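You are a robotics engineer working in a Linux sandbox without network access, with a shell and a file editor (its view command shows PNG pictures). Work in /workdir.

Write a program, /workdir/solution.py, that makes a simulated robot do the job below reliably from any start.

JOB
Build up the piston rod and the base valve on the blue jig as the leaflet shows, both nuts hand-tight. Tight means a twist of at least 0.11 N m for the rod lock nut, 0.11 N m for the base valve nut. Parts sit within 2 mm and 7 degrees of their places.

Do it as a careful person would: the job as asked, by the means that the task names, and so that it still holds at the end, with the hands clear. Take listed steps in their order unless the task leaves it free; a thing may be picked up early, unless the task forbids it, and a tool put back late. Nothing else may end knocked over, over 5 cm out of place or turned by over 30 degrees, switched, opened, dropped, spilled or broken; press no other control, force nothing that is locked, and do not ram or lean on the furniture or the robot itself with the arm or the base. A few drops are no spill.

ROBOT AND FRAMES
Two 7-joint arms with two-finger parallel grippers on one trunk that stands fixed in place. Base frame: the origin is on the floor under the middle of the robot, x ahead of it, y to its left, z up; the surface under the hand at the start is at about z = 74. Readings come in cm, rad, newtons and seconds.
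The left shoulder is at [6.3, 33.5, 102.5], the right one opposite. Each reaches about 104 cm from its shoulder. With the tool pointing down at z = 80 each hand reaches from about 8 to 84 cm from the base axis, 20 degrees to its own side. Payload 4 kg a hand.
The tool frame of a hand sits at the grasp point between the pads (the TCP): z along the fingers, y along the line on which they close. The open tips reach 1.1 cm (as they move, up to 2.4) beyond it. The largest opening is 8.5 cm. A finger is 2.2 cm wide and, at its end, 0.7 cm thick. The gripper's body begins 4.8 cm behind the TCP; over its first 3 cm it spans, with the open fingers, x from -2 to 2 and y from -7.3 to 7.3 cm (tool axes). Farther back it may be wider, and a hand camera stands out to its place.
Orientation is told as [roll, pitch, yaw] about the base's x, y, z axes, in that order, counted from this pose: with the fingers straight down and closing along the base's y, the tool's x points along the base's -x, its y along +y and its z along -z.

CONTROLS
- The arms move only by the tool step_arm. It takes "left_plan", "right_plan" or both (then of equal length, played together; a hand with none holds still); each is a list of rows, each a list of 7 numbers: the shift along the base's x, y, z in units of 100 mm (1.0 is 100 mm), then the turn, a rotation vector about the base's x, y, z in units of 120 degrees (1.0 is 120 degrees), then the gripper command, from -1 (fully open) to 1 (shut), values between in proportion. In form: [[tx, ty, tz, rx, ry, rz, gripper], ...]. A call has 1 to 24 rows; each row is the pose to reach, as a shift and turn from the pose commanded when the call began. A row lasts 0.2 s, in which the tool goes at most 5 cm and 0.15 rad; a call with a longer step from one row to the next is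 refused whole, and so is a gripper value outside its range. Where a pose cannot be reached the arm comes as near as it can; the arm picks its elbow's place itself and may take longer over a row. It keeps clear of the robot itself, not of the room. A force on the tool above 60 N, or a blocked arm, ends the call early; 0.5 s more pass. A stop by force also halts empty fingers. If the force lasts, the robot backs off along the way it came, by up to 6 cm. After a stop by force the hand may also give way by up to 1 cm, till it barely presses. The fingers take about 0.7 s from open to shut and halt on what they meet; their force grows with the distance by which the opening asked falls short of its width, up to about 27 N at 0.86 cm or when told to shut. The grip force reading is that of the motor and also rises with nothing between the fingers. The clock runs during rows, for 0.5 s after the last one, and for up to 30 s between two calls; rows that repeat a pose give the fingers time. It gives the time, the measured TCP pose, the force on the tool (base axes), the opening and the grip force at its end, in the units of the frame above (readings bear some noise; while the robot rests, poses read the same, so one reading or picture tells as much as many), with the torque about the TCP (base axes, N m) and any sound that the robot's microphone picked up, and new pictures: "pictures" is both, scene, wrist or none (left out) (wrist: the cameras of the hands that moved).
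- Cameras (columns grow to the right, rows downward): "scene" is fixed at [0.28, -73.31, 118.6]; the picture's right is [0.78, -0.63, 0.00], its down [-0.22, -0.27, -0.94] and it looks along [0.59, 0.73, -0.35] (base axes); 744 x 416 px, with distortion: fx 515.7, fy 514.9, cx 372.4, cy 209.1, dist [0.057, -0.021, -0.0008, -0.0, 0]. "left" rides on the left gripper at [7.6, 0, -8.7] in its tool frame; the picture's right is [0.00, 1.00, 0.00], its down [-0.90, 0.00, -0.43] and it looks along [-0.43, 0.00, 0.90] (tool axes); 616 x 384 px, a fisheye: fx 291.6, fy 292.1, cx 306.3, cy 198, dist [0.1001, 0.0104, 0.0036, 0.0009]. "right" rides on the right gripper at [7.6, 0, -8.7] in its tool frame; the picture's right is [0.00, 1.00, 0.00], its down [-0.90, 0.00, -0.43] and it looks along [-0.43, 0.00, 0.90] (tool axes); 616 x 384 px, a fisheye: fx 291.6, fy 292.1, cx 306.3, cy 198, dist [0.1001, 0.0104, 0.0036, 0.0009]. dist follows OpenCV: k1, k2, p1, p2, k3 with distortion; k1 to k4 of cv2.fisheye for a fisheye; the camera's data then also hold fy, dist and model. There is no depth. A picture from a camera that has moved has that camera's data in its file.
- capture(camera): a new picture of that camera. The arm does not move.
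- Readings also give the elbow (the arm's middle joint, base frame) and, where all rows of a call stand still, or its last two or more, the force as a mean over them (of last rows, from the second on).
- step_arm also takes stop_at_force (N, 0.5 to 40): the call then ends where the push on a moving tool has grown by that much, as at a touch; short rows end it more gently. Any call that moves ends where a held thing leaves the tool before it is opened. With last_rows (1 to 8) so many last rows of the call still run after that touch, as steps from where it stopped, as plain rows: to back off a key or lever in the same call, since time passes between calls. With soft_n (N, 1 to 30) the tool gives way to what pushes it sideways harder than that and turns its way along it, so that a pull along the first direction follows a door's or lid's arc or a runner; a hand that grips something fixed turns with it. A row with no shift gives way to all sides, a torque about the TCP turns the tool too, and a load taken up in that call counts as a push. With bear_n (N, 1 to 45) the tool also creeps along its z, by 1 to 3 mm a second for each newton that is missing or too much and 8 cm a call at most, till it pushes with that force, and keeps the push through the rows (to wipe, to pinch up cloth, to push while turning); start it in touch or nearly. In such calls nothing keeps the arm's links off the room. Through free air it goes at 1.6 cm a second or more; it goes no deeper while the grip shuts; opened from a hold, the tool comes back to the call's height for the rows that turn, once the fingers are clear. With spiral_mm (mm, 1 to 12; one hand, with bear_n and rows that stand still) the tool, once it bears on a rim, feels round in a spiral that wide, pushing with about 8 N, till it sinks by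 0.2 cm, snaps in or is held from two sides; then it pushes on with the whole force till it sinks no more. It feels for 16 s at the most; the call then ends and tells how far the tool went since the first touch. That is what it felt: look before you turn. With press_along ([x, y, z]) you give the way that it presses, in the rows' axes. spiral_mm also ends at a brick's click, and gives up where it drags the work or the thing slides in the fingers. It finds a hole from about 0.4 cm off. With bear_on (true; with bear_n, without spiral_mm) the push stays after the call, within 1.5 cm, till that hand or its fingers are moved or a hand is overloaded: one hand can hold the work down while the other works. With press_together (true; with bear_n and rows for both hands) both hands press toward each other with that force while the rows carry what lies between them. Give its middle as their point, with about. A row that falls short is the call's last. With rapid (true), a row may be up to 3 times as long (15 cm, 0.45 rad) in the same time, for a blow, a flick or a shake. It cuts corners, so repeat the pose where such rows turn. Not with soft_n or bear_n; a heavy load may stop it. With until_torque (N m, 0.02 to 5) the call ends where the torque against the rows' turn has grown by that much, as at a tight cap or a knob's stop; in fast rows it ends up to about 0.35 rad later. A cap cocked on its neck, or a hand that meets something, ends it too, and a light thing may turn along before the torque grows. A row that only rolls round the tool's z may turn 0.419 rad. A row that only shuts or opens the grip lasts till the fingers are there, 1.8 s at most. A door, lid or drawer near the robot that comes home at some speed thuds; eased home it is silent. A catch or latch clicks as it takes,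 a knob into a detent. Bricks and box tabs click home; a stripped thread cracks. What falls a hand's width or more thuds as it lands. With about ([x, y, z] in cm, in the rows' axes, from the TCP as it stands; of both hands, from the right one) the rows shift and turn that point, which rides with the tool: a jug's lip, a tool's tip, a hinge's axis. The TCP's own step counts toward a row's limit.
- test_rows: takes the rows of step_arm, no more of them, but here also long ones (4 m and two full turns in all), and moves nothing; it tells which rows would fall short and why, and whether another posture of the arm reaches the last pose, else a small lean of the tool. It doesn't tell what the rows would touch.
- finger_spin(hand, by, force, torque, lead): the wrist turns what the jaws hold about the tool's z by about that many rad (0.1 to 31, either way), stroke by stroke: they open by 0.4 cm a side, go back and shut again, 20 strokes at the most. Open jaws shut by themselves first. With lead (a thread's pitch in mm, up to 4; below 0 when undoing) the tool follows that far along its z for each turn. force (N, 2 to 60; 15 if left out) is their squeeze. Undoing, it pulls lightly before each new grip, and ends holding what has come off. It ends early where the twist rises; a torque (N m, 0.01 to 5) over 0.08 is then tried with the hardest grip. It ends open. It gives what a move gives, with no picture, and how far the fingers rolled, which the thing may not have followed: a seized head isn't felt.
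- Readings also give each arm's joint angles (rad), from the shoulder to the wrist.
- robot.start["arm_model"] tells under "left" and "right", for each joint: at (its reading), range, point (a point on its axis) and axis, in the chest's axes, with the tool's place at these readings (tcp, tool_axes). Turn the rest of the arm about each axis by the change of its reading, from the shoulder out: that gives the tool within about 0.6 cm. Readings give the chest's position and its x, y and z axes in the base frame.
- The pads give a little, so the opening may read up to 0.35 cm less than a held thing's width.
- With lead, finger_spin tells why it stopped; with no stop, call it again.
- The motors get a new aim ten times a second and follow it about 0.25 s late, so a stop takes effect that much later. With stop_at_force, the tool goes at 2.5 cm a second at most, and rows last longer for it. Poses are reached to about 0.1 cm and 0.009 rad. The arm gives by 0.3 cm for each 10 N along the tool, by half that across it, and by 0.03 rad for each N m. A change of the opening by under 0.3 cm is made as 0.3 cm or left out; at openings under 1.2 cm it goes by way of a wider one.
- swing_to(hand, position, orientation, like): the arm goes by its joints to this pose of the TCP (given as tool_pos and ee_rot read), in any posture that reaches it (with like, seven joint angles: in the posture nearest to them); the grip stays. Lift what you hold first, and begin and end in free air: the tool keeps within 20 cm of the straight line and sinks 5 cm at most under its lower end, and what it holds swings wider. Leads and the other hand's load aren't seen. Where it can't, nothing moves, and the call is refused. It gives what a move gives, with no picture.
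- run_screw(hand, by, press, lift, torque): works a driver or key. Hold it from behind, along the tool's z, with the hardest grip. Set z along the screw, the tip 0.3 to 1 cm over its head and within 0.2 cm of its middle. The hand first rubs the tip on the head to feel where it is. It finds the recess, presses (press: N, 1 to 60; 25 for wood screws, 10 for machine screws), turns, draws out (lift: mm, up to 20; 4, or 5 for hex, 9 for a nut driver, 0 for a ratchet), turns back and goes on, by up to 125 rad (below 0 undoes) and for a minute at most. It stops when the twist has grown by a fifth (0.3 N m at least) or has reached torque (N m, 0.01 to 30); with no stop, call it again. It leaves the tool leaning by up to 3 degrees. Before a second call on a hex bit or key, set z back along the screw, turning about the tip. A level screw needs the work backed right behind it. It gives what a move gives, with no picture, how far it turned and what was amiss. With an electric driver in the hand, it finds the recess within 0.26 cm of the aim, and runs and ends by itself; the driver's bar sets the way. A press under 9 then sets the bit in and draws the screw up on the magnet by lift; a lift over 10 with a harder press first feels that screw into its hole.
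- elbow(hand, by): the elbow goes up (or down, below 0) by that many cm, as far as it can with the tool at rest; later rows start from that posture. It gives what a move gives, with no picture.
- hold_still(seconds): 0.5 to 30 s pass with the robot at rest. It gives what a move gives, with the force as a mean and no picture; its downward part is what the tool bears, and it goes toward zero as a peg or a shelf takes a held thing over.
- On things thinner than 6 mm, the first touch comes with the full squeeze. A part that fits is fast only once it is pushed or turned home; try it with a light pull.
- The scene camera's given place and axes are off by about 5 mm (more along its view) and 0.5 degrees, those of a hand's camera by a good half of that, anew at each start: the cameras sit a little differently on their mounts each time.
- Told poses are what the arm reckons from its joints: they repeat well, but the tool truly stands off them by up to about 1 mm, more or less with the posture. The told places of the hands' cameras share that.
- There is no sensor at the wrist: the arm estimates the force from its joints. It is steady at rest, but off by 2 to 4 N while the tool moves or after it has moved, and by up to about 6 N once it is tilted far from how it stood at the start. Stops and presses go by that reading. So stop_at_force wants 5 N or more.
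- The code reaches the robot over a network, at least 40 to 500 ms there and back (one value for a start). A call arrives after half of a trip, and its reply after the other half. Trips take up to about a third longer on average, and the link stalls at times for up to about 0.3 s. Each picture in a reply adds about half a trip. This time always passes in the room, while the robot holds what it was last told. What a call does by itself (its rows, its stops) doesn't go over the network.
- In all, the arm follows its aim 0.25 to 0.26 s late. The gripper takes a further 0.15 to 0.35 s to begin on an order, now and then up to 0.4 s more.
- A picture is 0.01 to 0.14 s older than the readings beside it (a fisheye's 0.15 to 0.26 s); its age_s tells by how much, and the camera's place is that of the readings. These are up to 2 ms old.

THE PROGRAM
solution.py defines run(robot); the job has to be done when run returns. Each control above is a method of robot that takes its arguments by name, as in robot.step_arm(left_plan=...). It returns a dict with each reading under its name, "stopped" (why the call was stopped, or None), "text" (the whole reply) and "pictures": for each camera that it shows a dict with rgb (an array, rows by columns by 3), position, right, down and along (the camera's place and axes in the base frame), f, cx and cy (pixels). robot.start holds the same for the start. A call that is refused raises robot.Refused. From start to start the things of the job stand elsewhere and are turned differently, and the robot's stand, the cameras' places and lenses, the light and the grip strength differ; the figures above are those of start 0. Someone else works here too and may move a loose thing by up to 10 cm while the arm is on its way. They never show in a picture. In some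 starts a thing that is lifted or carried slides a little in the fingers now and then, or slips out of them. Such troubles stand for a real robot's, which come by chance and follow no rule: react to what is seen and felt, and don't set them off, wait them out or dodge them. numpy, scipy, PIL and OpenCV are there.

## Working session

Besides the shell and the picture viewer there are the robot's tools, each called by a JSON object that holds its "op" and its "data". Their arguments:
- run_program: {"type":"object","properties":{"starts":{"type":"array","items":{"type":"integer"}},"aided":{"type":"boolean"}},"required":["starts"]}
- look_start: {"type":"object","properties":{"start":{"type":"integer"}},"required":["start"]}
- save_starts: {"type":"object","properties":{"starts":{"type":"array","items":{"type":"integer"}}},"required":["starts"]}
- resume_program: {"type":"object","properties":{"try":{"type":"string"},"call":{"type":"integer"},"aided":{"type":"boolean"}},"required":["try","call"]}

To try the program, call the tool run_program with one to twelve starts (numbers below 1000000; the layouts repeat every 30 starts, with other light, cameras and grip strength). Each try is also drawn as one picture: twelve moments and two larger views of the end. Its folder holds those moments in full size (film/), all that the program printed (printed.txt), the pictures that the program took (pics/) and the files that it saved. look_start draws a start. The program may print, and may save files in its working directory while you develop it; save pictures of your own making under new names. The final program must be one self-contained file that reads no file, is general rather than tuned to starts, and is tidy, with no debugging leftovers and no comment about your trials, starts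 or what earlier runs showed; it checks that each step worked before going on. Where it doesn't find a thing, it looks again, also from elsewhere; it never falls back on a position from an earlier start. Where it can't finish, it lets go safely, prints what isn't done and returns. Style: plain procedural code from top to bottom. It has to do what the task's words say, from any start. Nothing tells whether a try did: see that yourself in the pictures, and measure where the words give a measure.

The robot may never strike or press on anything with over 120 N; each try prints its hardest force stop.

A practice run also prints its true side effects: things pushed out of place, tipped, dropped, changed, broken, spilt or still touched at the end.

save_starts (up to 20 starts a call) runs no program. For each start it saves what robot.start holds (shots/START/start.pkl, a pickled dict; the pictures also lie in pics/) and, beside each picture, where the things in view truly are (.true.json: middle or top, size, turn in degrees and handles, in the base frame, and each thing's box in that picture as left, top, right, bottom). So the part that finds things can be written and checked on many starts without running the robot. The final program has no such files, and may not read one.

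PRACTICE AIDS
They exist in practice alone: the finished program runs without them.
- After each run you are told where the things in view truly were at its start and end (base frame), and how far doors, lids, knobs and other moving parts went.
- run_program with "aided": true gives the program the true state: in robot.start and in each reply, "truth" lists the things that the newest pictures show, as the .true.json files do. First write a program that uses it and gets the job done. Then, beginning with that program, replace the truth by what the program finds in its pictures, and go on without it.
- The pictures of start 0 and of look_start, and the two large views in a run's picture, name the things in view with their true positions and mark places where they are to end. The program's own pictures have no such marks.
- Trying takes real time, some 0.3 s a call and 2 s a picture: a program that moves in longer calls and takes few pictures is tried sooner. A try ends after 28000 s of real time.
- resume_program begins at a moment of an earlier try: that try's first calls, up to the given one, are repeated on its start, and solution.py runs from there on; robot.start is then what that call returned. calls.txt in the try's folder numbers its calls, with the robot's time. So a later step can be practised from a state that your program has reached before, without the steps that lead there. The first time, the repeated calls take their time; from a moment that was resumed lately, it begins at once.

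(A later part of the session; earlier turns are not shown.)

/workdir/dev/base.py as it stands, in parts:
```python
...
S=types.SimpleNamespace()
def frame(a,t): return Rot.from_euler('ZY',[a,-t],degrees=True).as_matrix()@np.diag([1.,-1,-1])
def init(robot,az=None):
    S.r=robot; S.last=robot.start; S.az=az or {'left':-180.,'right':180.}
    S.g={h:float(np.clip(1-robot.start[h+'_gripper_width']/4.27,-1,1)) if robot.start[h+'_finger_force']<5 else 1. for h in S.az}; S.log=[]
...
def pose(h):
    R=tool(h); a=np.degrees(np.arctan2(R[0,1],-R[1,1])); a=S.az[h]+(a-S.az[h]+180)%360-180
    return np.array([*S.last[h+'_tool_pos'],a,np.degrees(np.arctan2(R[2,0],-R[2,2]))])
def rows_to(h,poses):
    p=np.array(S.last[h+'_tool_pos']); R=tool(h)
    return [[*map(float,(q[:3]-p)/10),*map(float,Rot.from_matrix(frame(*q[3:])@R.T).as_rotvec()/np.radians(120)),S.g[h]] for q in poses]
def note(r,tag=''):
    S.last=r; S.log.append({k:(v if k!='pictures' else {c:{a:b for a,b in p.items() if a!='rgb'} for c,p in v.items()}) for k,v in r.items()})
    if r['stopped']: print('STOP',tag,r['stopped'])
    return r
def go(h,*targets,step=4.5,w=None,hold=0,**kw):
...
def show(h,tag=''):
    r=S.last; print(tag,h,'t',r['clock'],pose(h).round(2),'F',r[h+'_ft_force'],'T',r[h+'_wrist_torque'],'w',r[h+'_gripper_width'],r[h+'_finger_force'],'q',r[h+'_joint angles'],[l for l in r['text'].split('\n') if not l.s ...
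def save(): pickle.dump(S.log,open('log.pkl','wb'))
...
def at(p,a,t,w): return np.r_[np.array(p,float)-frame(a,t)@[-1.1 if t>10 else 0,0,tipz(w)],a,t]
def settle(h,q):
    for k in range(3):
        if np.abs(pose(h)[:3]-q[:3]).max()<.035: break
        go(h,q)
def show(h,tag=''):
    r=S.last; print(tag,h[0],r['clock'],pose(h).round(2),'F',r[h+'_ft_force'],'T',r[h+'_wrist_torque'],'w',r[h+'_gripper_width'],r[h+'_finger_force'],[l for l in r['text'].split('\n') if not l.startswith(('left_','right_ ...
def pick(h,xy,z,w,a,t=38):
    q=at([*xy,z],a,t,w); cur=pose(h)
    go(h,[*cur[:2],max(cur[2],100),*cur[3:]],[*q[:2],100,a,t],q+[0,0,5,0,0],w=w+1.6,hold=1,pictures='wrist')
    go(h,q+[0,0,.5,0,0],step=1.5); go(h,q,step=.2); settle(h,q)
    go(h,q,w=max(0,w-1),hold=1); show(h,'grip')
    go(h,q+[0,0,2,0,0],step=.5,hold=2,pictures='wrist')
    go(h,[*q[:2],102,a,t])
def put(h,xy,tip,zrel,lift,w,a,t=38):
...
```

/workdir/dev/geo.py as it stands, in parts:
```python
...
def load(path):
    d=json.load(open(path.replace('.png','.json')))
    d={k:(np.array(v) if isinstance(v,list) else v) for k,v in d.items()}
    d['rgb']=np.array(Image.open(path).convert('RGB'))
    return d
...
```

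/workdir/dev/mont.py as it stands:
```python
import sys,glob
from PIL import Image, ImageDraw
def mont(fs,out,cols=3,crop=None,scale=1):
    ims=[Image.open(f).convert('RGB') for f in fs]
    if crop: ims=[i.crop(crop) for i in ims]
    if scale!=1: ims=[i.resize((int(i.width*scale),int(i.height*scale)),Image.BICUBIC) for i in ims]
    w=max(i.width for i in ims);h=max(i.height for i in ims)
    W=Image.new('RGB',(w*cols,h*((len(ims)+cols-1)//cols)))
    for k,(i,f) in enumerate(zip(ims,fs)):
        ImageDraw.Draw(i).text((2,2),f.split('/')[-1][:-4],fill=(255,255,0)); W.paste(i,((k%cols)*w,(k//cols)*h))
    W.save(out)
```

```bash
cd /workdir; cat >> dev/base.py <<'EOF'
def posture(h,q):
    s=1 if h=='left' else -1; R=frame(*q[3:]); w=np.array(q[:3])-31*R[:,2]-[6,33*s,102.5]
    d=np.linalg.norm(w); phi=np.arctan2(w[1],w[0]); U,F=42.1,31.4
    q4=np.arccos(np.clip((d*d-U*U-F*F)/(2*U*F),-1,1)); q2=np.arccos(w[2]/d)-np.arctan2(F*np.sin(q4),U+F*np.cos(q4))
    M=Rot.from_euler('ZY',[phi,q2+q4]).as_matrix().T@R@np.diag([-1.,-1,1])
    a,b,c=Rot.from_matrix(M).as_euler('ZYZ'); wrap=lambda x:(x+np.pi)%(2*np.pi)-np.pi
    if abs(a)>np.pi/2: a,b,c=wrap(a+np.pi),-b,wrap(c+np.pi)
    return [float(v) for v in (-s*phi,q2,0,q4,s*a,b,s*c)]
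def swing(h,q):
    t=S.last['clock']; like=posture(h,q)
    r=note(S.r.swing_to(hand=h,position=[float(v) for v in q[:3]],orientation=[float(v) for v in Rot.from_matrix(frame(*q[3:])@np.diag([-1.,1,-1])).as_euler('xyz')],like=like))
    S.az[h]=q[3]; print('swing',round(r['clock']-t,1),np.round(like,2),r[h+'_joint angles'],(pose(h)-q).round(2))
EOF
cat dev/base.py > solution.py; cat >> solution.py <<'EOF'
def pk(h,xy,z,w,a,t=38):
    q=at([*xy,z],a,t,w); cur=pose(h)
    go(h,[*cur[:2],max(cur[2],104),*cur[3:]]); swing(h,np.r_[q[:2],104,a,t]); pick(h,xy,z,w,a,t)
def run(robot):
    init(robot,{'left':-45,'right':30}); nest=(60.04,-2.47); h='right'
    pk(h,(43.4,-32.6),74.15,3.6,70); put(h,nest,81.65,78.4,.15,3.6,60)
    pk(h,(71.28,-28.55),75.5,2.7,10); put(h,nest,81.65,80.0,-.4,2.7,60)
    pk(h,(42.02,8.37),74.08,2.05,70); put(h,nest,81.65,79.75,.08,2.05,60)
    pk(h,(65.9,-37.09),74.15,1.7,3,0)
    q=at([*nest,81.65+.15+.5],0,0,1.7)
    go(h,[*q[:2],102,0,0],q+[0,0,3,0,0],step=3); go(h,q,step=1); settle(h,q)
    go(h,q,hold=1,pictures='both'); show(h,'over')
    go(h,q-[0,0,1.2,0,0],step=.05,stop_at_force=5,pictures='both'); show(h,'touch')
    save()
EOF
```

```text
(no output)
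```

{"op": "resume_program", "data": {"try": "runs/010_start0", "call": 288, "aided": true}}

```text
start 0: the program ran to its end; ended at 943 s after 72 calls; force stops 0; side effects: w rod nut1 is still touched; picture: runs/012_start0/film.png
truly, at the start (base frame, cm): foam buffer middle [70.5, 10.7, 75.3], turned 53.0 degrees; striker cap middle [56.3, 27.4, 74.5], turned 1.0 degrees; rod seal middle [47.4, 29.1, 74.4], turned 149.0 degrees; guide bush middle [49.7, 15.7, 75.0], turned -166.0 degrees; rebound bumper middle [48.7, 0.0, 74.5], turned 120.0 degrees; top-out spring middle [73.3, -8.8, 75.3], turned -150.0 degrees; spring collar middle [74.1, 19.4, 74.4], turned 91.0 degrees; stop plate middle [65.6, -28.8, 76.1], turned -86.0 degrees; small valve disc middle [64.9, -17.6, 76.0], turned -86.0 degrees; large valve disc middle [70.5, -17.3, 76.0], turned -86.0 degrees; banded piston middle [51.7, -25.6, 74.7], turned -132.0 degrees; large valve disc middle [70.8, -22.9, 76.0], turned -86.0 degrees; small valve disc middle [65.3, -23.2, 76.0], turned -86.0 degrees; spacer sleeve middle [55.2, -15.2, 74.5], turned 101.0 degrees; valve body middle [43.4, -32.6, 74.5], turned -36.0 degrees; large valve disc middle [71.2, -28.4, 76.0], turned -86.0 degrees
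truly, at the end (base frame, cm): foam buffer middle [60.0, 7.5, 79.5], turned 48.0 degrees; striker cap middle [60.0, 7.5, 81.3], turned -15.0 degrees; rod seal middle [60.0, 7.6, 82.2], turned 148.0 degrees; guide bush middle [60.0, 7.5, 83.7], turned -164.0 degrees; rebound bumper middle [60.0, 7.5, 85.2], turned 119.0 degrees; top-out spring middle [59.9, 7.6, 86.9], turned -106.0 degrees; spring collar middle [60.0, 7.5, 88.6], turned 73.0 degrees; stop plate middle [60.0, 7.5, 89.9], turned -32.0 degrees; small valve disc middle [60.0, 7.5, 90.3], turned -40.0 degrees; large valve disc middle [60.0, 7.6, 90.6], turned -40.0 degrees; banded piston middle [60.0, 7.5, 91.4], turned -102.0 degrees; large valve disc middle [60.0, 7.5, 92.3], turned -34.0 degrees; spacer sleeve middle [60.1, 7.5, 93.2], turned 60.0 degrees; valve body middle [59.9, -2.4, 79.0], turned -46.0 degrees; large valve disc middle [59.9, -2.5, 79.6], turned -39.0 degrees; cone spring middle [59.9, -2.4, 80.4], turned -44.0 degrees
swing 10.0 [-0.53  0.2   0.    1.89 -0.68  1.28  2.03] [-0.527, 0.197, 0.009, 1.888, -0.684, 1.279, 2.037] [ 0.05 -0.03 -0.09 -0.01 -0.01]
grip r 802.8 [ 43.26 -33.14  76.68  69.99  37.99] F [-1.1, 3.1, 0.9] T [-0.2, -0.46, -0.19] w 3.48 24.0 []
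entered r 819.8 [59.75 -3.01 83.45 60.12 38.1 ] F [-1.6, 3.4, -1.1] T [-0.14, -0.45, -0.27] w 3.48 23.1 []
down r 821.8 [59.74 -2.91 81.09 60.12 38.22] F [-2.3, 2.2, 0.8] T [-0.08, -0.39, -0.09] w 3.48 24.0 []
[('valve body', [60.0, -2.4, 78.9], 0)]
swing 4.4 [ 0.02  0.42  0.    1.56 -0.19  0.51  0.29] [0.026, 0.419, 0.012, 1.564, -0.209, 0.513, 0.309] [-0.01 -0.05 -0.03  0.16 -0.01]
grip r 842.5 [ 70.71 -28.67  78.09  10.07  38.27] F [-0.2, 1.7, 0.8] T [-0.04, -0.2, -0.24] w 2.68 22.9 []
entered r 860.8 [59.73 -2.98 82.77 59.91 37.93] F [-0.7, 2.9, 0.7] T [-0.22, -0.28, -0.19] w 2.68 22.7 []
down r 862.0 [59.74 -2.96 82.2  59.91 37.93] F [-0.5, 1.7, 0.9] T [-0.2, -0.22, -0.22] w 2.68 22.8 []
[('valve body', [60.0, -2.4, 78.9], 0), ('large valve disc', [60.0, -2.5, 79.6], 0)]
swing 3.2 [ 0.66  0.23  0.    1.84 -0.64  0.58  1.01] [0.637, 0.232, -0.03, 1.838, -0.623, 0.581, 1.005] [ 0.02  0.01 -0.03  0.19 -0.07]
grip r 883.6 [41.87  7.81 76.83 69.68 38.5 ] F [-1.5, 1.1, 4.0] T [-0.06, -0.58, -0.32] w 1.92 20.5 []
entered r 901.8 [59.73 -3.04 83.24 59.85 37.99] F [-1.9, 2.4, 0.3] T [-0.22, -0.43, -0.16] w 1.92 19.5 []
down r 903.2 [59.71 -2.99 82.57 59.85 38.1 ] F [-1.9, 1.4, 3.3] T [-0.01, -0.37, -0.2] w 1.92 19.7 []
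[('large valve disc', [60.0, -2.5, 79.6], 0), ('cone spring', [60.0, -2.4, 80.3], 0)]
swing 5.1 [-0.07  0.75  0.    0.77 -0.    1.62  0.12] [-0.072, 0.749, 0.003, 0.771, -0.007, 1.621, 0.127] [ 0.    0.03 -0.01  0.13  0.11]
grip r 924.0 [ 65.93 -37.08  76.59   3.13   0.29] F [-0.2, -0.6, 1.1] T [0.22, -0.28, 0.1] w 1.68 27.2 []
over r 937.7 [59.99 -2.48 84.75 -0.32  0.4 ] F [-0.6, -0.1, 0.2] T [0.19, -0.17, 0.08] w 1.68 26.5 []
STOP  stopped in row 19 (right hand): the force on the tool changed by as much as was asked; the commanded pose now lies on the row's line, as far along as the tool got
short right [60.03 -2.47 83.69 -0.04  0.05] [0.04 0.04 0.56 0.24 0.07]
touch r 942.7 [60.07 -2.43 84.25  0.21  0.11] F [0.5, 0.3, 0.7] T [0.06, -0.11, 0.0] w 1.68 26.6 []
```

```bash
cd /workdir; tail -1 runs/012_start0/calls.txt
cat dev/base.py > solution.py; cat >> solution.py <<'EOF'
def run(robot):
    init(robot,{'left':-45,'right':0}); h='right'
    for k in range(8):
        r=note(robot.finger_spin(hand=h,by=9.0,lead=1.25,torque=.25)); show(h,'spin'); print(r[h+'_joint angles'])
        if r['stopped']: break
    go(h,pose(h)+[0,0,4,0,0],w=4,pictures='both')
    print([(t['name'],t['centre'],t['tilt']) for t in S.last['truth']])
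    save()
EOF
```

```text
360 942.7 s step_arm
```

{"op": "resume_program", "data": {"try": "runs/012_start0", "call": 360, "aided": true}}

```text
start 0: the program ran to its end; ended at 1138 s after 6 calls; force stops 0; side effects: none; picture: runs/013_start0/film.png
truly, at the start (base frame, cm): foam buffer middle [70.5, 10.7, 75.3], turned 53.0 degrees; striker cap middle [56.3, 27.4, 74.5], turned 1.0 degrees; rod seal middle [47.4, 29.1, 74.4], turned 149.0 degrees; guide bush middle [49.7, 15.7, 75.0], turned -166.0 degrees; rebound bumper middle [48.7, 0.0, 74.5], turned 120.0 degrees; top-out spring middle [73.3, -8.8, 75.3], turned -150.0 degrees; spring collar middle [74.1, 19.4, 74.4], turned 91.0 degrees; stop plate middle [65.6, -28.8, 76.1], turned -86.0 degrees; small valve disc middle [64.9, -17.6, 76.0], turned -86.0 degrees; large valve disc middle [70.5, -17.3, 76.0], turned -86.0 degrees; banded piston middle [51.7, -25.6, 74.7], turned -132.0 degrees; large valve disc middle [70.8, -22.9, 76.0], turned -86.0 degrees; small valve disc middle [65.3, -23.2, 76.0], turned -86.0 degrees; spacer sleeve middle [55.2, -15.2, 74.5], turned 101.0 degrees; valve body middle [43.4, -32.6, 74.5], turned -36.0 degrees; large valve disc middle [71.2, -28.4, 76.0], turned -86.0 degrees
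truly, at the end (base frame, cm): foam buffer middle [60.0, 7.5, 79.5], turned 48.0 degrees; striker cap middle [60.0, 7.5, 81.3], turned -15.0 degrees; rod seal middle [60.0, 7.6, 82.2], turned 148.0 degrees; guide bush middle [60.0, 7.5, 83.7], turned -164.0 degrees; rebound bumper middle [60.0, 7.5, 85.2], turned 119.0 degrees; top-out spring middle [59.9, 7.6, 86.9], turned -106.0 degrees; spring collar middle [60.0, 7.5, 88.6], turned 73.0 degrees; stop plate middle [60.0, 7.5, 89.9], turned -32.0 degrees; large valve disc middle [60.0, 7.6, 90.6], turned -40.0 degrees; banded piston middle [60.0, 7.5, 91.4], turned -102.0 degrees; large valve disc middle [60.0, 7.5, 92.3], turned -34.0 degrees; small valve disc middle [60.0, 7.5, 92.6], turned -40.0 degrees; spacer sleeve middle [60.1, 7.5, 93.2], turned 60.0 degrees; valve body middle [60.0, -2.4, 78.9], turned -51.0 degrees; large valve disc middle [60.0, -2.5, 79.6], turned -44.0 degrees; cone spring middle [59.9, -2.4, 80.3], turned -49.0 degrees
spin r 987.1 [60.03 -2.46 84.09 24.67 -0.4 ] F [-0.9, 0.8, 0.1] T [-0.01, -0.31, 0.04] w 2.64 0.1 ['fingers rolled: 9.006', 'strokes: 5']
[0.471, 0.929, -0.098, 1.065, 0.087, 1.161, -0.133]
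spin r 1022.2 [  60.09   -2.49   83.89 -131.13    0.4 ] F [-0.8, -0.3, 1.3] T [0.13, -0.23, -0.08] w 2.64 0.1 ['fingers rolled: 9.006', 'strokes: 4']
[0.742, 0.96, 0.525, 1.086, -0.45, 1.21, -2.536]
spin r 1066.7 [  60.07   -2.4    83.68 -106.89    0.4 ] F [-0.9, 0.1, 1.0] T [0.08, -0.32, 0.01] w 2.64 0.0 ['fingers rolled: 9.006', 'strokes: 4']
[0.7, 0.953, 0.433, 1.073, -0.379, 1.199, -2.157]
spin r 1110.7 [ 60.05  -2.42  83.53 -82.71  -0.23] F [1.0, -0.3, -0.3] T [0.22, -0.01, -0.01] w 2.64 0.1 ['fingers rolled: 9.006', 'strokes: 4']
[0.66, 0.937, 0.337, 1.087, -0.298, 1.162, -1.777]
STOP  the twist at the wrist rose to the torque asked for
spin r 1135.7 [60.   -2.53 83.55 29.89  0.  ] F [-1.2, 0.5, -0.5] T [-0.02, -0.29, -0.09] w 2.64 0.1 ['fingers rolled: 2.182', 'strokes: 3', 'stopped: the twist at the wrist rose to the torque asked for']
[0.45, 0.93, -0.124, 1.084, 0.096, 1.134, -0.044]
[('foam buffer', [60.0, 7.5, 79.5], 0), ('striker cap', [60.0, 7.5, 81.3], 0), ('rod seal', [60.0, 7.6, 82.2], 0), ('guide bush', [60.0, 7.5, 83.7], 0), ('rebound bumper', [60.0, 7.5, 85.2], 0), ('top-out spring', [59.9, 7.6, 86.9], 0), ('spring collar', [60.0, 7.5, 88.6], 0), ('stop plate', [60.0, 7.5, 89.9], 0), ('large valve disc', [60.0, 7.6, 90.6], 0), ('banded piston', [60.0, 7.5, 91.4], 0), ('large valve disc', [60.0, 7.5, 92.3], 0), ('small valve disc', [60.0, 7.5, 92.6], 0), ('spacer sleeve', [60.1, 7.5, 93.2], 0), ('valve body', [60.0, -2.4, 78.9], 0), ('large valve disc', [60.0, -2.5, 79.6], 0), ('cone spring', [59.9, -2.4, 80.3], 0)]
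```

```bash
cd /workdir; cat runs/013_start0/calls.txt | tail -7; ls runs/013_start0/film runs/013_start0/pics; cd dev;  python3 -c "
from mont import *
mont(sorted(glob.glob('../runs/013_start0/pics/*_scene.png'))[-1:],'/tmp/b.png',1,(300,110,450,290),5)
"
```

```text
360 942.7 s step_arm
361 987.1 s finger_spin
362 1022.2 s finger_spin
363 1066.7 s finger_spin
364 1110.7 s finger_spin
365 1135.7 s finger_spin
366 1137.3 s step_arm
runs/013_start0/film:
00_778s.png
01_820s.png
02_820s.png
03_864s.png
04_914s.png
05_987s.png
06_987s.png
07_1067s.png
08_1136s.png
09_1137s.png
10_1137s.png
11_1138s.png

runs/013_start0/pics:
430_right.json
430_right.png
430_scene.json
430_scene.png
```

View /workdir/runs/013_start0/film.png

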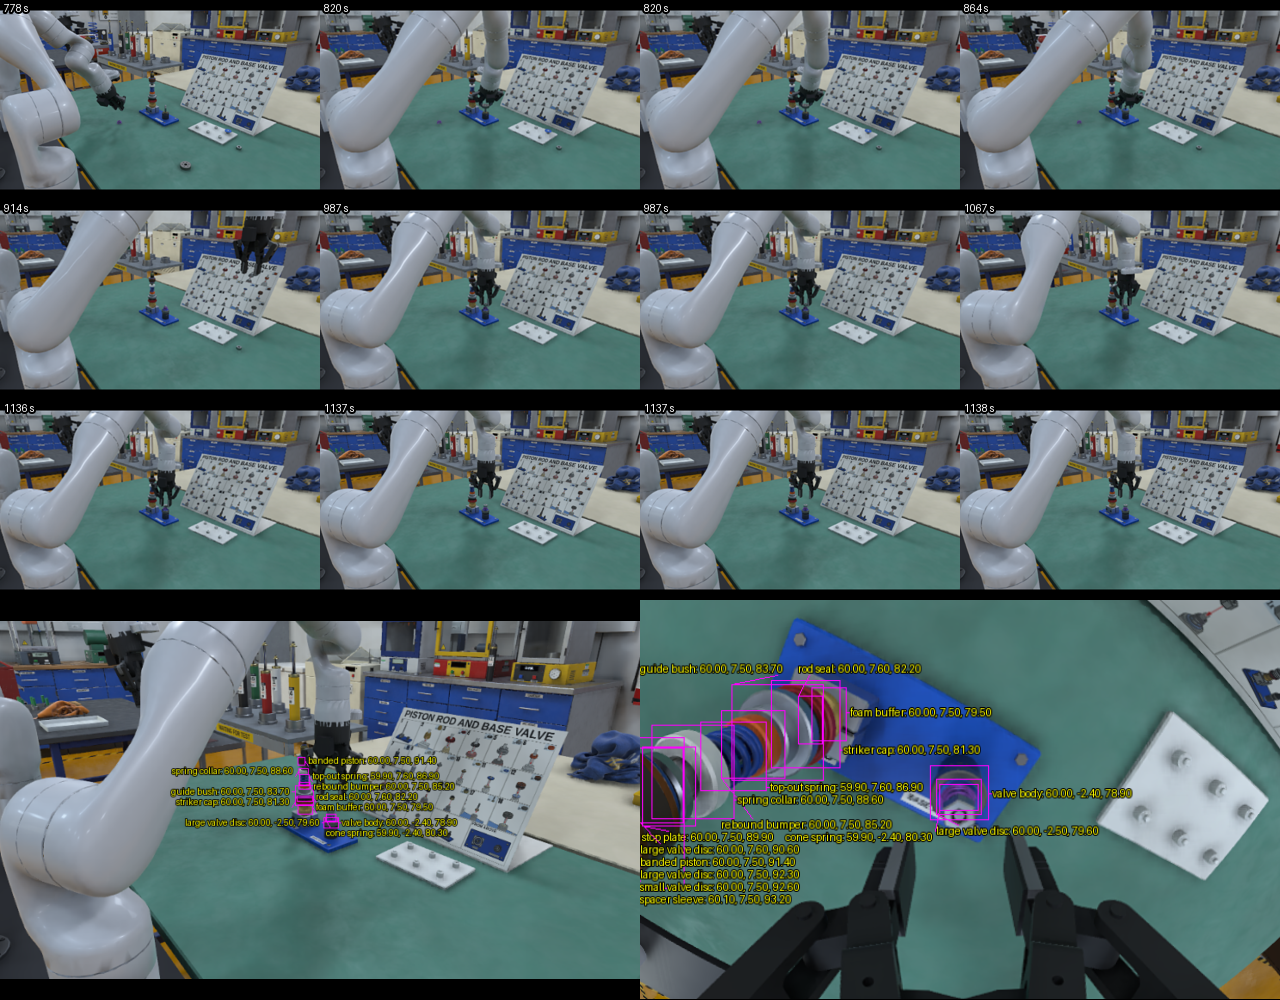

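View /tmp/b.png

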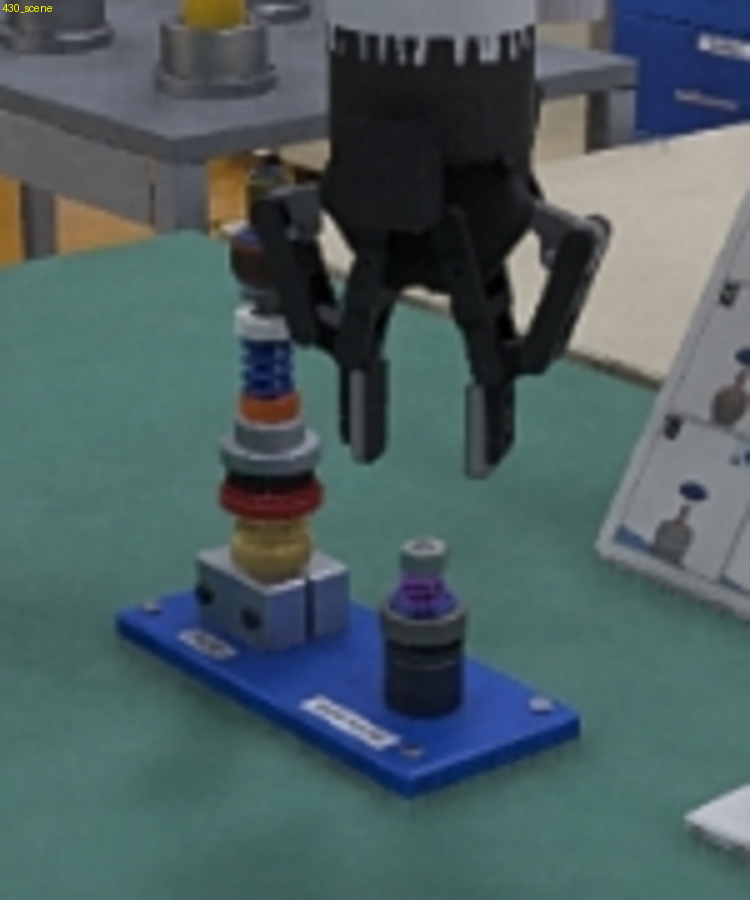

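```bash
cd /workdir
cat dev/base.py > solution.py; cat >> solution.py <<'EOF'
def run(robot):
    init(robot,{'left':-45,'right':30}); h='right'
    go(h,[*pose(h)[:2],100,30,0],[48,-10,100,0,0],[48,7.52,100,0,0],[48,7.52,83.55,0,0],w=2.64,hold=1,pictures='scene')
    go(h,[55,7.52,83.55,0,0],step=.3,stop_at_force=5); show(h,'touch')
    go(h,pose(h),pictures='both')
    go(h,[48,7.52,83.55,0,0],[48,7.52,100,0,0],[48,-20,100,0,0],[48,-20,85,-30,0],hold=1,pictures='scene')
    go(h,[48,-20,85,-60,0],hold=1,pictures='scene')
    go(h,[48,-20,85,-120,0],hold=1,pictures='scene')
    save()
EOF
```

```text
(no output)
```

{"op": "resume_program", "data": {"try": "runs/013_start0", "call": 366}}

```text
start 0: the program ran to its end; ended at 1156 s after 6 calls; force stops 0; side effects: none; picture: runs/014_start0/film.png
truly, at the start (base frame, cm): foam buffer middle [70.5, 10.7, 75.3], turned 53.0 degrees; striker cap middle [56.3, 27.4, 74.5], turned 1.0 degrees; rod seal middle [47.4, 29.1, 74.4], turned 149.0 degrees; guide bush middle [49.7, 15.7, 75.0], turned -166.0 degrees; rebound bumper middle [48.7, 0.0, 74.5], turned 120.0 degrees; top-out spring middle [73.3, -8.8, 75.3], turned -150.0 degrees; spring collar middle [74.1, 19.4, 74.4], turned 91.0 degrees; stop plate middle [65.6, -28.8, 76.1], turned -86.0 degrees; small valve disc middle [64.9, -17.6, 76.0], turned -86.0 degrees; large valve disc middle [70.5, -17.3, 76.0], turned -86.0 degrees; banded piston middle [51.7, -25.6, 74.7], turned -132.0 degrees; large valve disc middle [70.8, -22.9, 76.0], turned -86.0 degrees; small valve disc middle [65.3, -23.2, 76.0], turned -86.0 degrees; spacer sleeve middle [55.2, -15.2, 74.5], turned 101.0 degrees; valve body middle [43.4, -32.6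, 74.5], turned -36.0 degrees; large valve disc middle [71.2, -28.4, 76.0], turned -86.0 degrees
truly, at the end (base frame, cm): foam buffer middle [60.0, 7.5, 79.5], turned 48.0 degrees; striker cap middle [60.0, 7.5, 81.3], turned -15.0 degrees; rod seal middle [60.0, 7.6, 82.2], turned 148.0 degrees; guide bush middle [60.0, 7.5, 83.7], turned -164.0 degrees; rebound bumper middle [60.0, 7.5, 85.2], turned 119.0 degrees; top-out spring middle [59.9, 7.6, 86.9], turned -106.0 degrees; spring collar middle [60.0, 7.5, 88.6], turned 73.0 degrees; stop plate middle [60.0, 7.5, 89.9], turned -32.0 degrees; banded piston middle [60.0, 7.5, 91.4], turned -102.0 degrees; large valve disc middle [60.0, 7.5, 92.3], turned -34.0 degrees; spacer sleeve middle [60.1, 7.5, 93.2], turned 60.0 degrees; valve body middle [60.0, -2.4, 78.9], turned -51.0 degrees; rod lock nut middle [60.0, 7.5, 94.3], turned -35.0 degrees; disc board middle [68.0, -23.0, 75.1], turned -86.0 degrees; leaflet middle [87.7, -14.2, 87.3], turned -89.0 degrees
STOP  stopped in row 7 (right hand): the force on the tool changed by as much as was asked; the commanded pose now lies on the row's line, as far along as the tool got
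short right [54.41  7.51 83.55 -0.01 -0.01] [-5.   -0.    0.11 -0.2   0.18]
touch r 1145.0 [49.41  7.51 83.66 -0.21  0.17] F [-0.6, 0.1, 0.1] T [0.11, -0.26, 0.01] w 2.64 0.0 []
```

```bash
cd /workdir/dev; ls ../runs/014_start0/pics | grep png; python3 -c "
from mont import *
mont(sorted(glob.glob('../runs/014_start0/pics/*_scene.png'))[-5:],'/tmp/b.png',3,(200,0,520,330),2)
"; python3 - <<'EOF'
import json,glob
seen={}
for f in glob.glob('/workdir/shots/*/pics/*.true.json'):
    for t in json.load(open(f))['things']: seen.setdefault(t['name'],[]).append((f.split('/')[3],t['centre'],t['size'],t['yaw']))
for k,v in seen.items(): print(k,len(v),v[0])
EOF
```

```text
432_right.png
432_scene.png
433_scene.png
435_right.png
435_scene.png
436_scene.png
437_scene.png
438_scene.png
foam buffer 90 ('3', [85.7, 29.5, 75.3], [3.4, 3.4, 2.6], -110.0)
striker cap 90 ('3', [71.4, 14.8, 74.5], [4.4, 4.4, 1.0], 173.0)
rod seal 90 ('3', [48.1, -7.6, 74.4], [3.6, 3.6, 0.9], 124.0)
guide bush 90 ('3', [32.5, 3.0, 75.0], [4.2, 4.2, 2.0], -125.0)
rebound bumper 90 ('3', [54.6, 11.9, 74.5], [2.5, 2.5, 1.0], 8.0)
top-out spring 90 ('3', [81.9, 21.2, 75.3], [2.2, 2.2, 2.6], -145.0)
spring collar 90 ('3', [58.8, 21.7, 74.4], [2.8, 2.8, 0.8], -142.0)
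stop plate 90 ('3', [61.1, -38.2, 76.1], [2.3, 2.3, 0.5], -114.0)
small valve disc 180 ('3', [65.7, -28.0, 76.0], [1.9, 1.9, 0.2], -114.0)
large valve disc 270 ('3', [70.8, -30.2, 76.0], [2.7, 2.7, 0.2], -114.0)
banded piston 90 ('3', [50.6, -22.0, 74.7], [3.2, 3.2, 1.5], -35.0)
spacer sleeve 90 ('3', [33.5, -26.1, 74.5], [1.8, 1.8, 1.0], -108.0)
valve body 90 ('3', [68.9, -17.7, 74.5], [3.6, 3.6, 1.1], -177.0)
```

View /tmp/b.png

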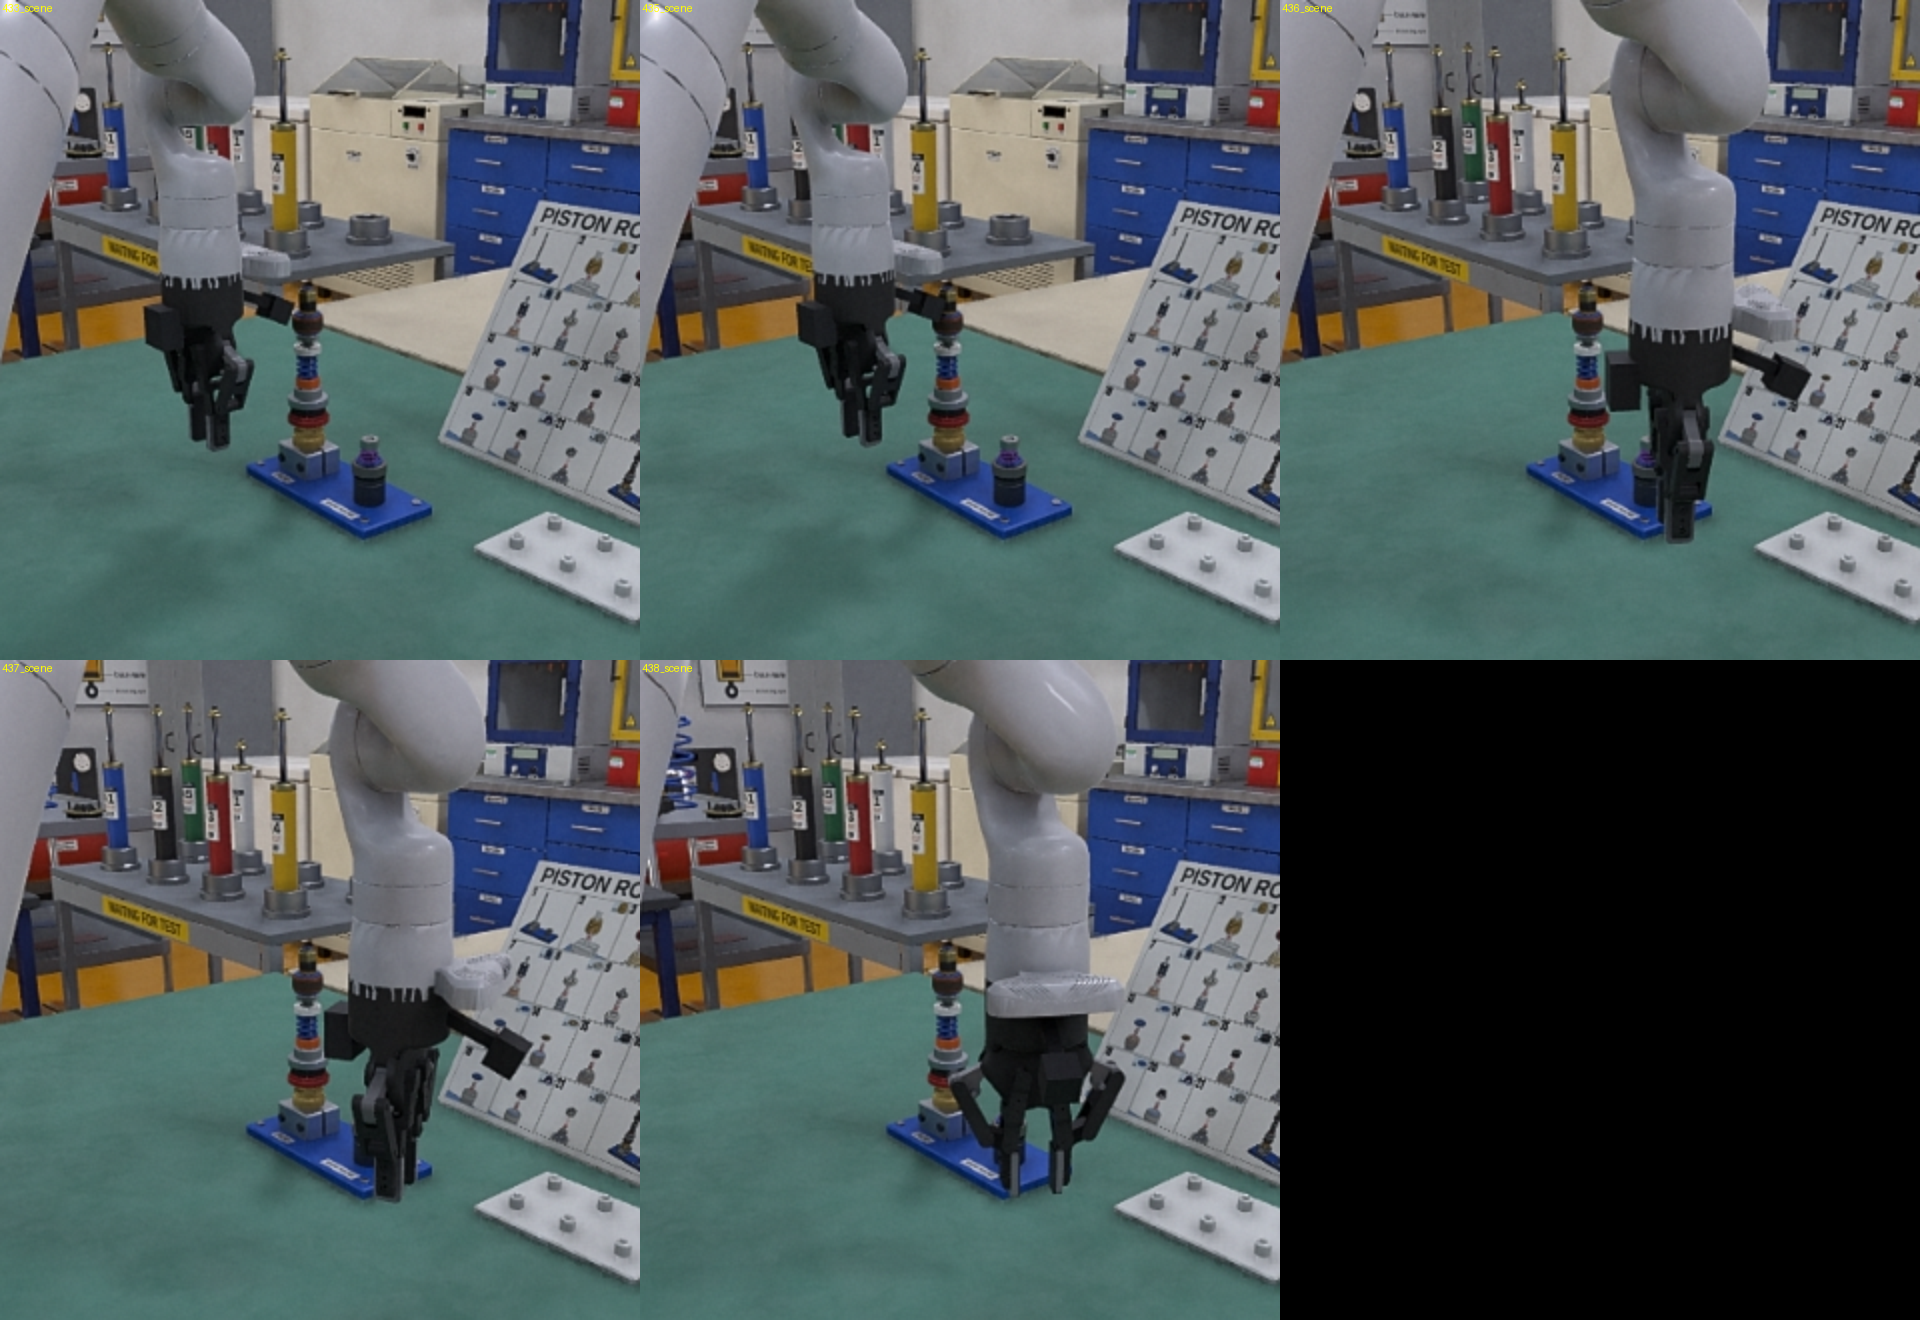

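```bash
cd /workdir
cat dev/base.py > solution.py; cat >> solution.py <<'EOF'
def run(robot):
    init(robot,{'left':-45,'right':0}); h='right'
    q=pose(h); q[:2]=60.04,-2.47; q[4]=0; z=q[2]; a=0
    def turn(a1,z1,st,**kw):
        p=pose(h); n=int(np.ceil(abs(a1-p[3])/st))
        rows=rows_to(h,[np.r_[q[:2],p[2]+(z1-p[2])*k/n,p[3]+(a1-p[3])*k/n,0] for k in range(0,n+1)])
        r=robot.step_arm(right_plan=rows,**kw); S.az[h]=(a1+p[3])/2; note(r); S.az[h]=pose(h)[3]
    for k in range(16):
        S.g[h]=1.; a1=-130
        z-=.125*(pose(h)[3]-a1)/360
        turn(a1,z,22,until_torque=.2); show(h,'turn')
        if S.last['stopped']: break
        S.g[h]=1-2.7/4.27; turn(50,z,22)
    a=pose(h)[3]; z=pose(h)[2]
    for k in range(2):
        go(h,pose(h),hold=3); show(h,'rest')
        S.g[h]=1-2.7/4.27; turn(a,z,22); go(h,pose(h),hold=3); show(h,'open')
        S.g[h]=1.; turn(a,z,22); show(h,'shut')
        turn(a-40,z,2,until_torque=.25); show(h,'again')
    S.g[h]=1-2.7/4.27; turn(a,z,22)
    a=a-60*round((a+20)/60); turn(a,z,22); show(h,'pre')
    r=note(robot.finger_spin(hand=h,by=1.0,lead=1.25,torque=.2)); show(h,'spin')
    r=note(robot.finger_spin(hand=h,by=1.0,lead=1.25,torque=.2,force=60)); show(h,'spin')
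    go(h,pose(h)+[0,0,4,0,0],w=4,pictures='both')
    save()
EOF
```

```text
(no output)
```

{"op": "resume_program", "data": {"try": "runs/012_start0", "call": 360}}

```text
start 0: the program ran to its end; ended at 988 s after 16 calls; force stops 0; side effects: none; picture: runs/015_start0/film.png
truly, at the start (base frame, cm): foam buffer middle [70.5, 10.7, 75.3], turned 53.0 degrees; striker cap middle [56.3, 27.4, 74.5], turned 1.0 degrees; rod seal middle [47.4, 29.1, 74.4], turned 149.0 degrees; guide bush middle [49.7, 15.7, 75.0], turned -166.0 degrees; rebound bumper middle [48.7, 0.0, 74.5], turned 120.0 degrees; top-out spring middle [73.3, -8.8, 75.3], turned -150.0 degrees; spring collar middle [74.1, 19.4, 74.4], turned 91.0 degrees; stop plate middle [65.6, -28.8, 76.1], turned -86.0 degrees; small valve disc middle [64.9, -17.6, 76.0], turned -86.0 degrees; large valve disc middle [70.5, -17.3, 76.0], turned -86.0 degrees; banded piston middle [51.7, -25.6, 74.7], turned -132.0 degrees; large valve disc middle [70.8, -22.9, 76.0], turned -86.0 degrees; small valve disc middle [65.3, -23.2, 76.0], turned -86.0 degrees; spacer sleeve middle [55.2, -15.2, 74.5], turned 101.0 degrees; valve body middle [43.4, -32.6, 74.5], turned -36.0 degrees; large valve disc middle [71.2, -28.4, 76.0], turned -86.0 degrees
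truly, at the end (base frame, cm): foam buffer middle [60.0, 7.5, 79.5], turned 48.0 degrees; striker cap middle [60.0, 7.5, 81.3], turned -15.0 degrees; rod seal middle [60.0, 7.6, 82.2], turned 148.0 degrees; guide bush middle [60.0, 7.5, 83.7], turned -164.0 degrees; rebound bumper middle [60.0, 7.5, 85.2], turned 119.0 degrees; top-out spring middle [59.9, 7.6, 86.9], turned -106.0 degrees; spring collar middle [60.0, 7.5, 88.6], turned 73.0 degrees; stop plate middle [60.0, 7.5, 89.9], turned -32.0 degrees; large valve disc middle [60.0, 7.6, 90.6], turned -40.0 degrees; banded piston middle [60.0, 7.5, 91.4], turned -102.0 degrees; large valve disc middle [60.0, 7.5, 92.3], turned -34.0 degrees; valve body middle [60.0, -2.4, 78.9], turned -51.0 degrees; large valve disc middle [60.0, -2.5, 79.6], turned -44.0 degrees; cone spring middle [59.9, -2.4, 80.3], turned -48.0 degrees; valve bolt middle [60.0, -2.5, 79.7], turned 145.0 degrees; rod lock nut middle [60.0, 7.5, 94.3], turned -35.0 degrees
STOP  stopped in row 5 (right hand): the torque grew by the amount asked; the commanded pose is now the measured one
turn r 945.6 [ 60.02  -2.52  84.26 -73.89   0.11] F [-0.7, -0.7, 0.6] T [0.08, -0.38, -0.02] w 1.68 26.8 []
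rest r 947.2 [ 60.02  -2.53  84.26 -73.89   0.  ] F [-1.2, -0.1, 0.2] T [0.12, -0.34, -0.01] w 1.68 27.3 []
open r 950.2 [ 60.04  -2.51  84.27 -73.89   0.29] F [-0.9, 0.4, 0.7] T [0.12, -0.29, 0.09] w 2.71 0.1 []
shut r 951.9 [ 60.05  -2.45  84.3  -74.     0.17] F [-0.7, -1.6, 0.7] T [0.04, -0.41, 0.01] w 1.68 26.7 []
again r 957.0 [  60.02   -2.48   84.26 -113.71   -0.4 ] F [-0.7, -0.6, 2.5] T [0.13, -0.29, -0.04] w 1.68 26.7 []
rest r 958.7 [  60.02   -2.48   84.26 -113.71   -0.4 ] F [-0.7, -0.7, 2.4] T [0.13, -0.29, -0.04] w 1.68 27.4 []
open r 961.9 [ 60.05  -2.45  84.19 -74.    -0.11] F [-0.1, -0.5, 0.3] T [0.23, -0.14, -0.06] w 2.71 0.0 []
shut r 964.4 [ 60.03  -2.44  84.3  -74.    -0.11] F [-0.1, -0.5, 0.3] T [0.24, -0.15, -0.05] w 1.92 27.2 []
again r 969.5 [  60.04   -2.49   84.28 -113.71    0.11] F [-0.4, 0.3, -0.6] T [0.1, -0.23, 0.02] w 1.92 26.8 []
pre r 973.0 [ 60.02  -2.52  84.34 -13.61  -0.29] F [0.8, 0.3, 1.7] T [0.11, 0.04, -0.09] w 2.71 0.1 []
spin r 979.6 [ 60.02  -2.51  84.22 -70.91  -0.34] F [-1.3, -0.5, -0.3] T [0.16, -0.34, -0.06] w 2.92 0.0 ['fingers rolled: 0.995', 'strokes: 1']
spin r 986.3 [  60.03   -2.48   84.18 -128.2    -0.  ] F [-0.8, -0.3, -0.8] T [0.15, -0.19, -0.03] w 2.92 0.1 ['fingers rolled: 0.995', 'strokes: 1']
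```

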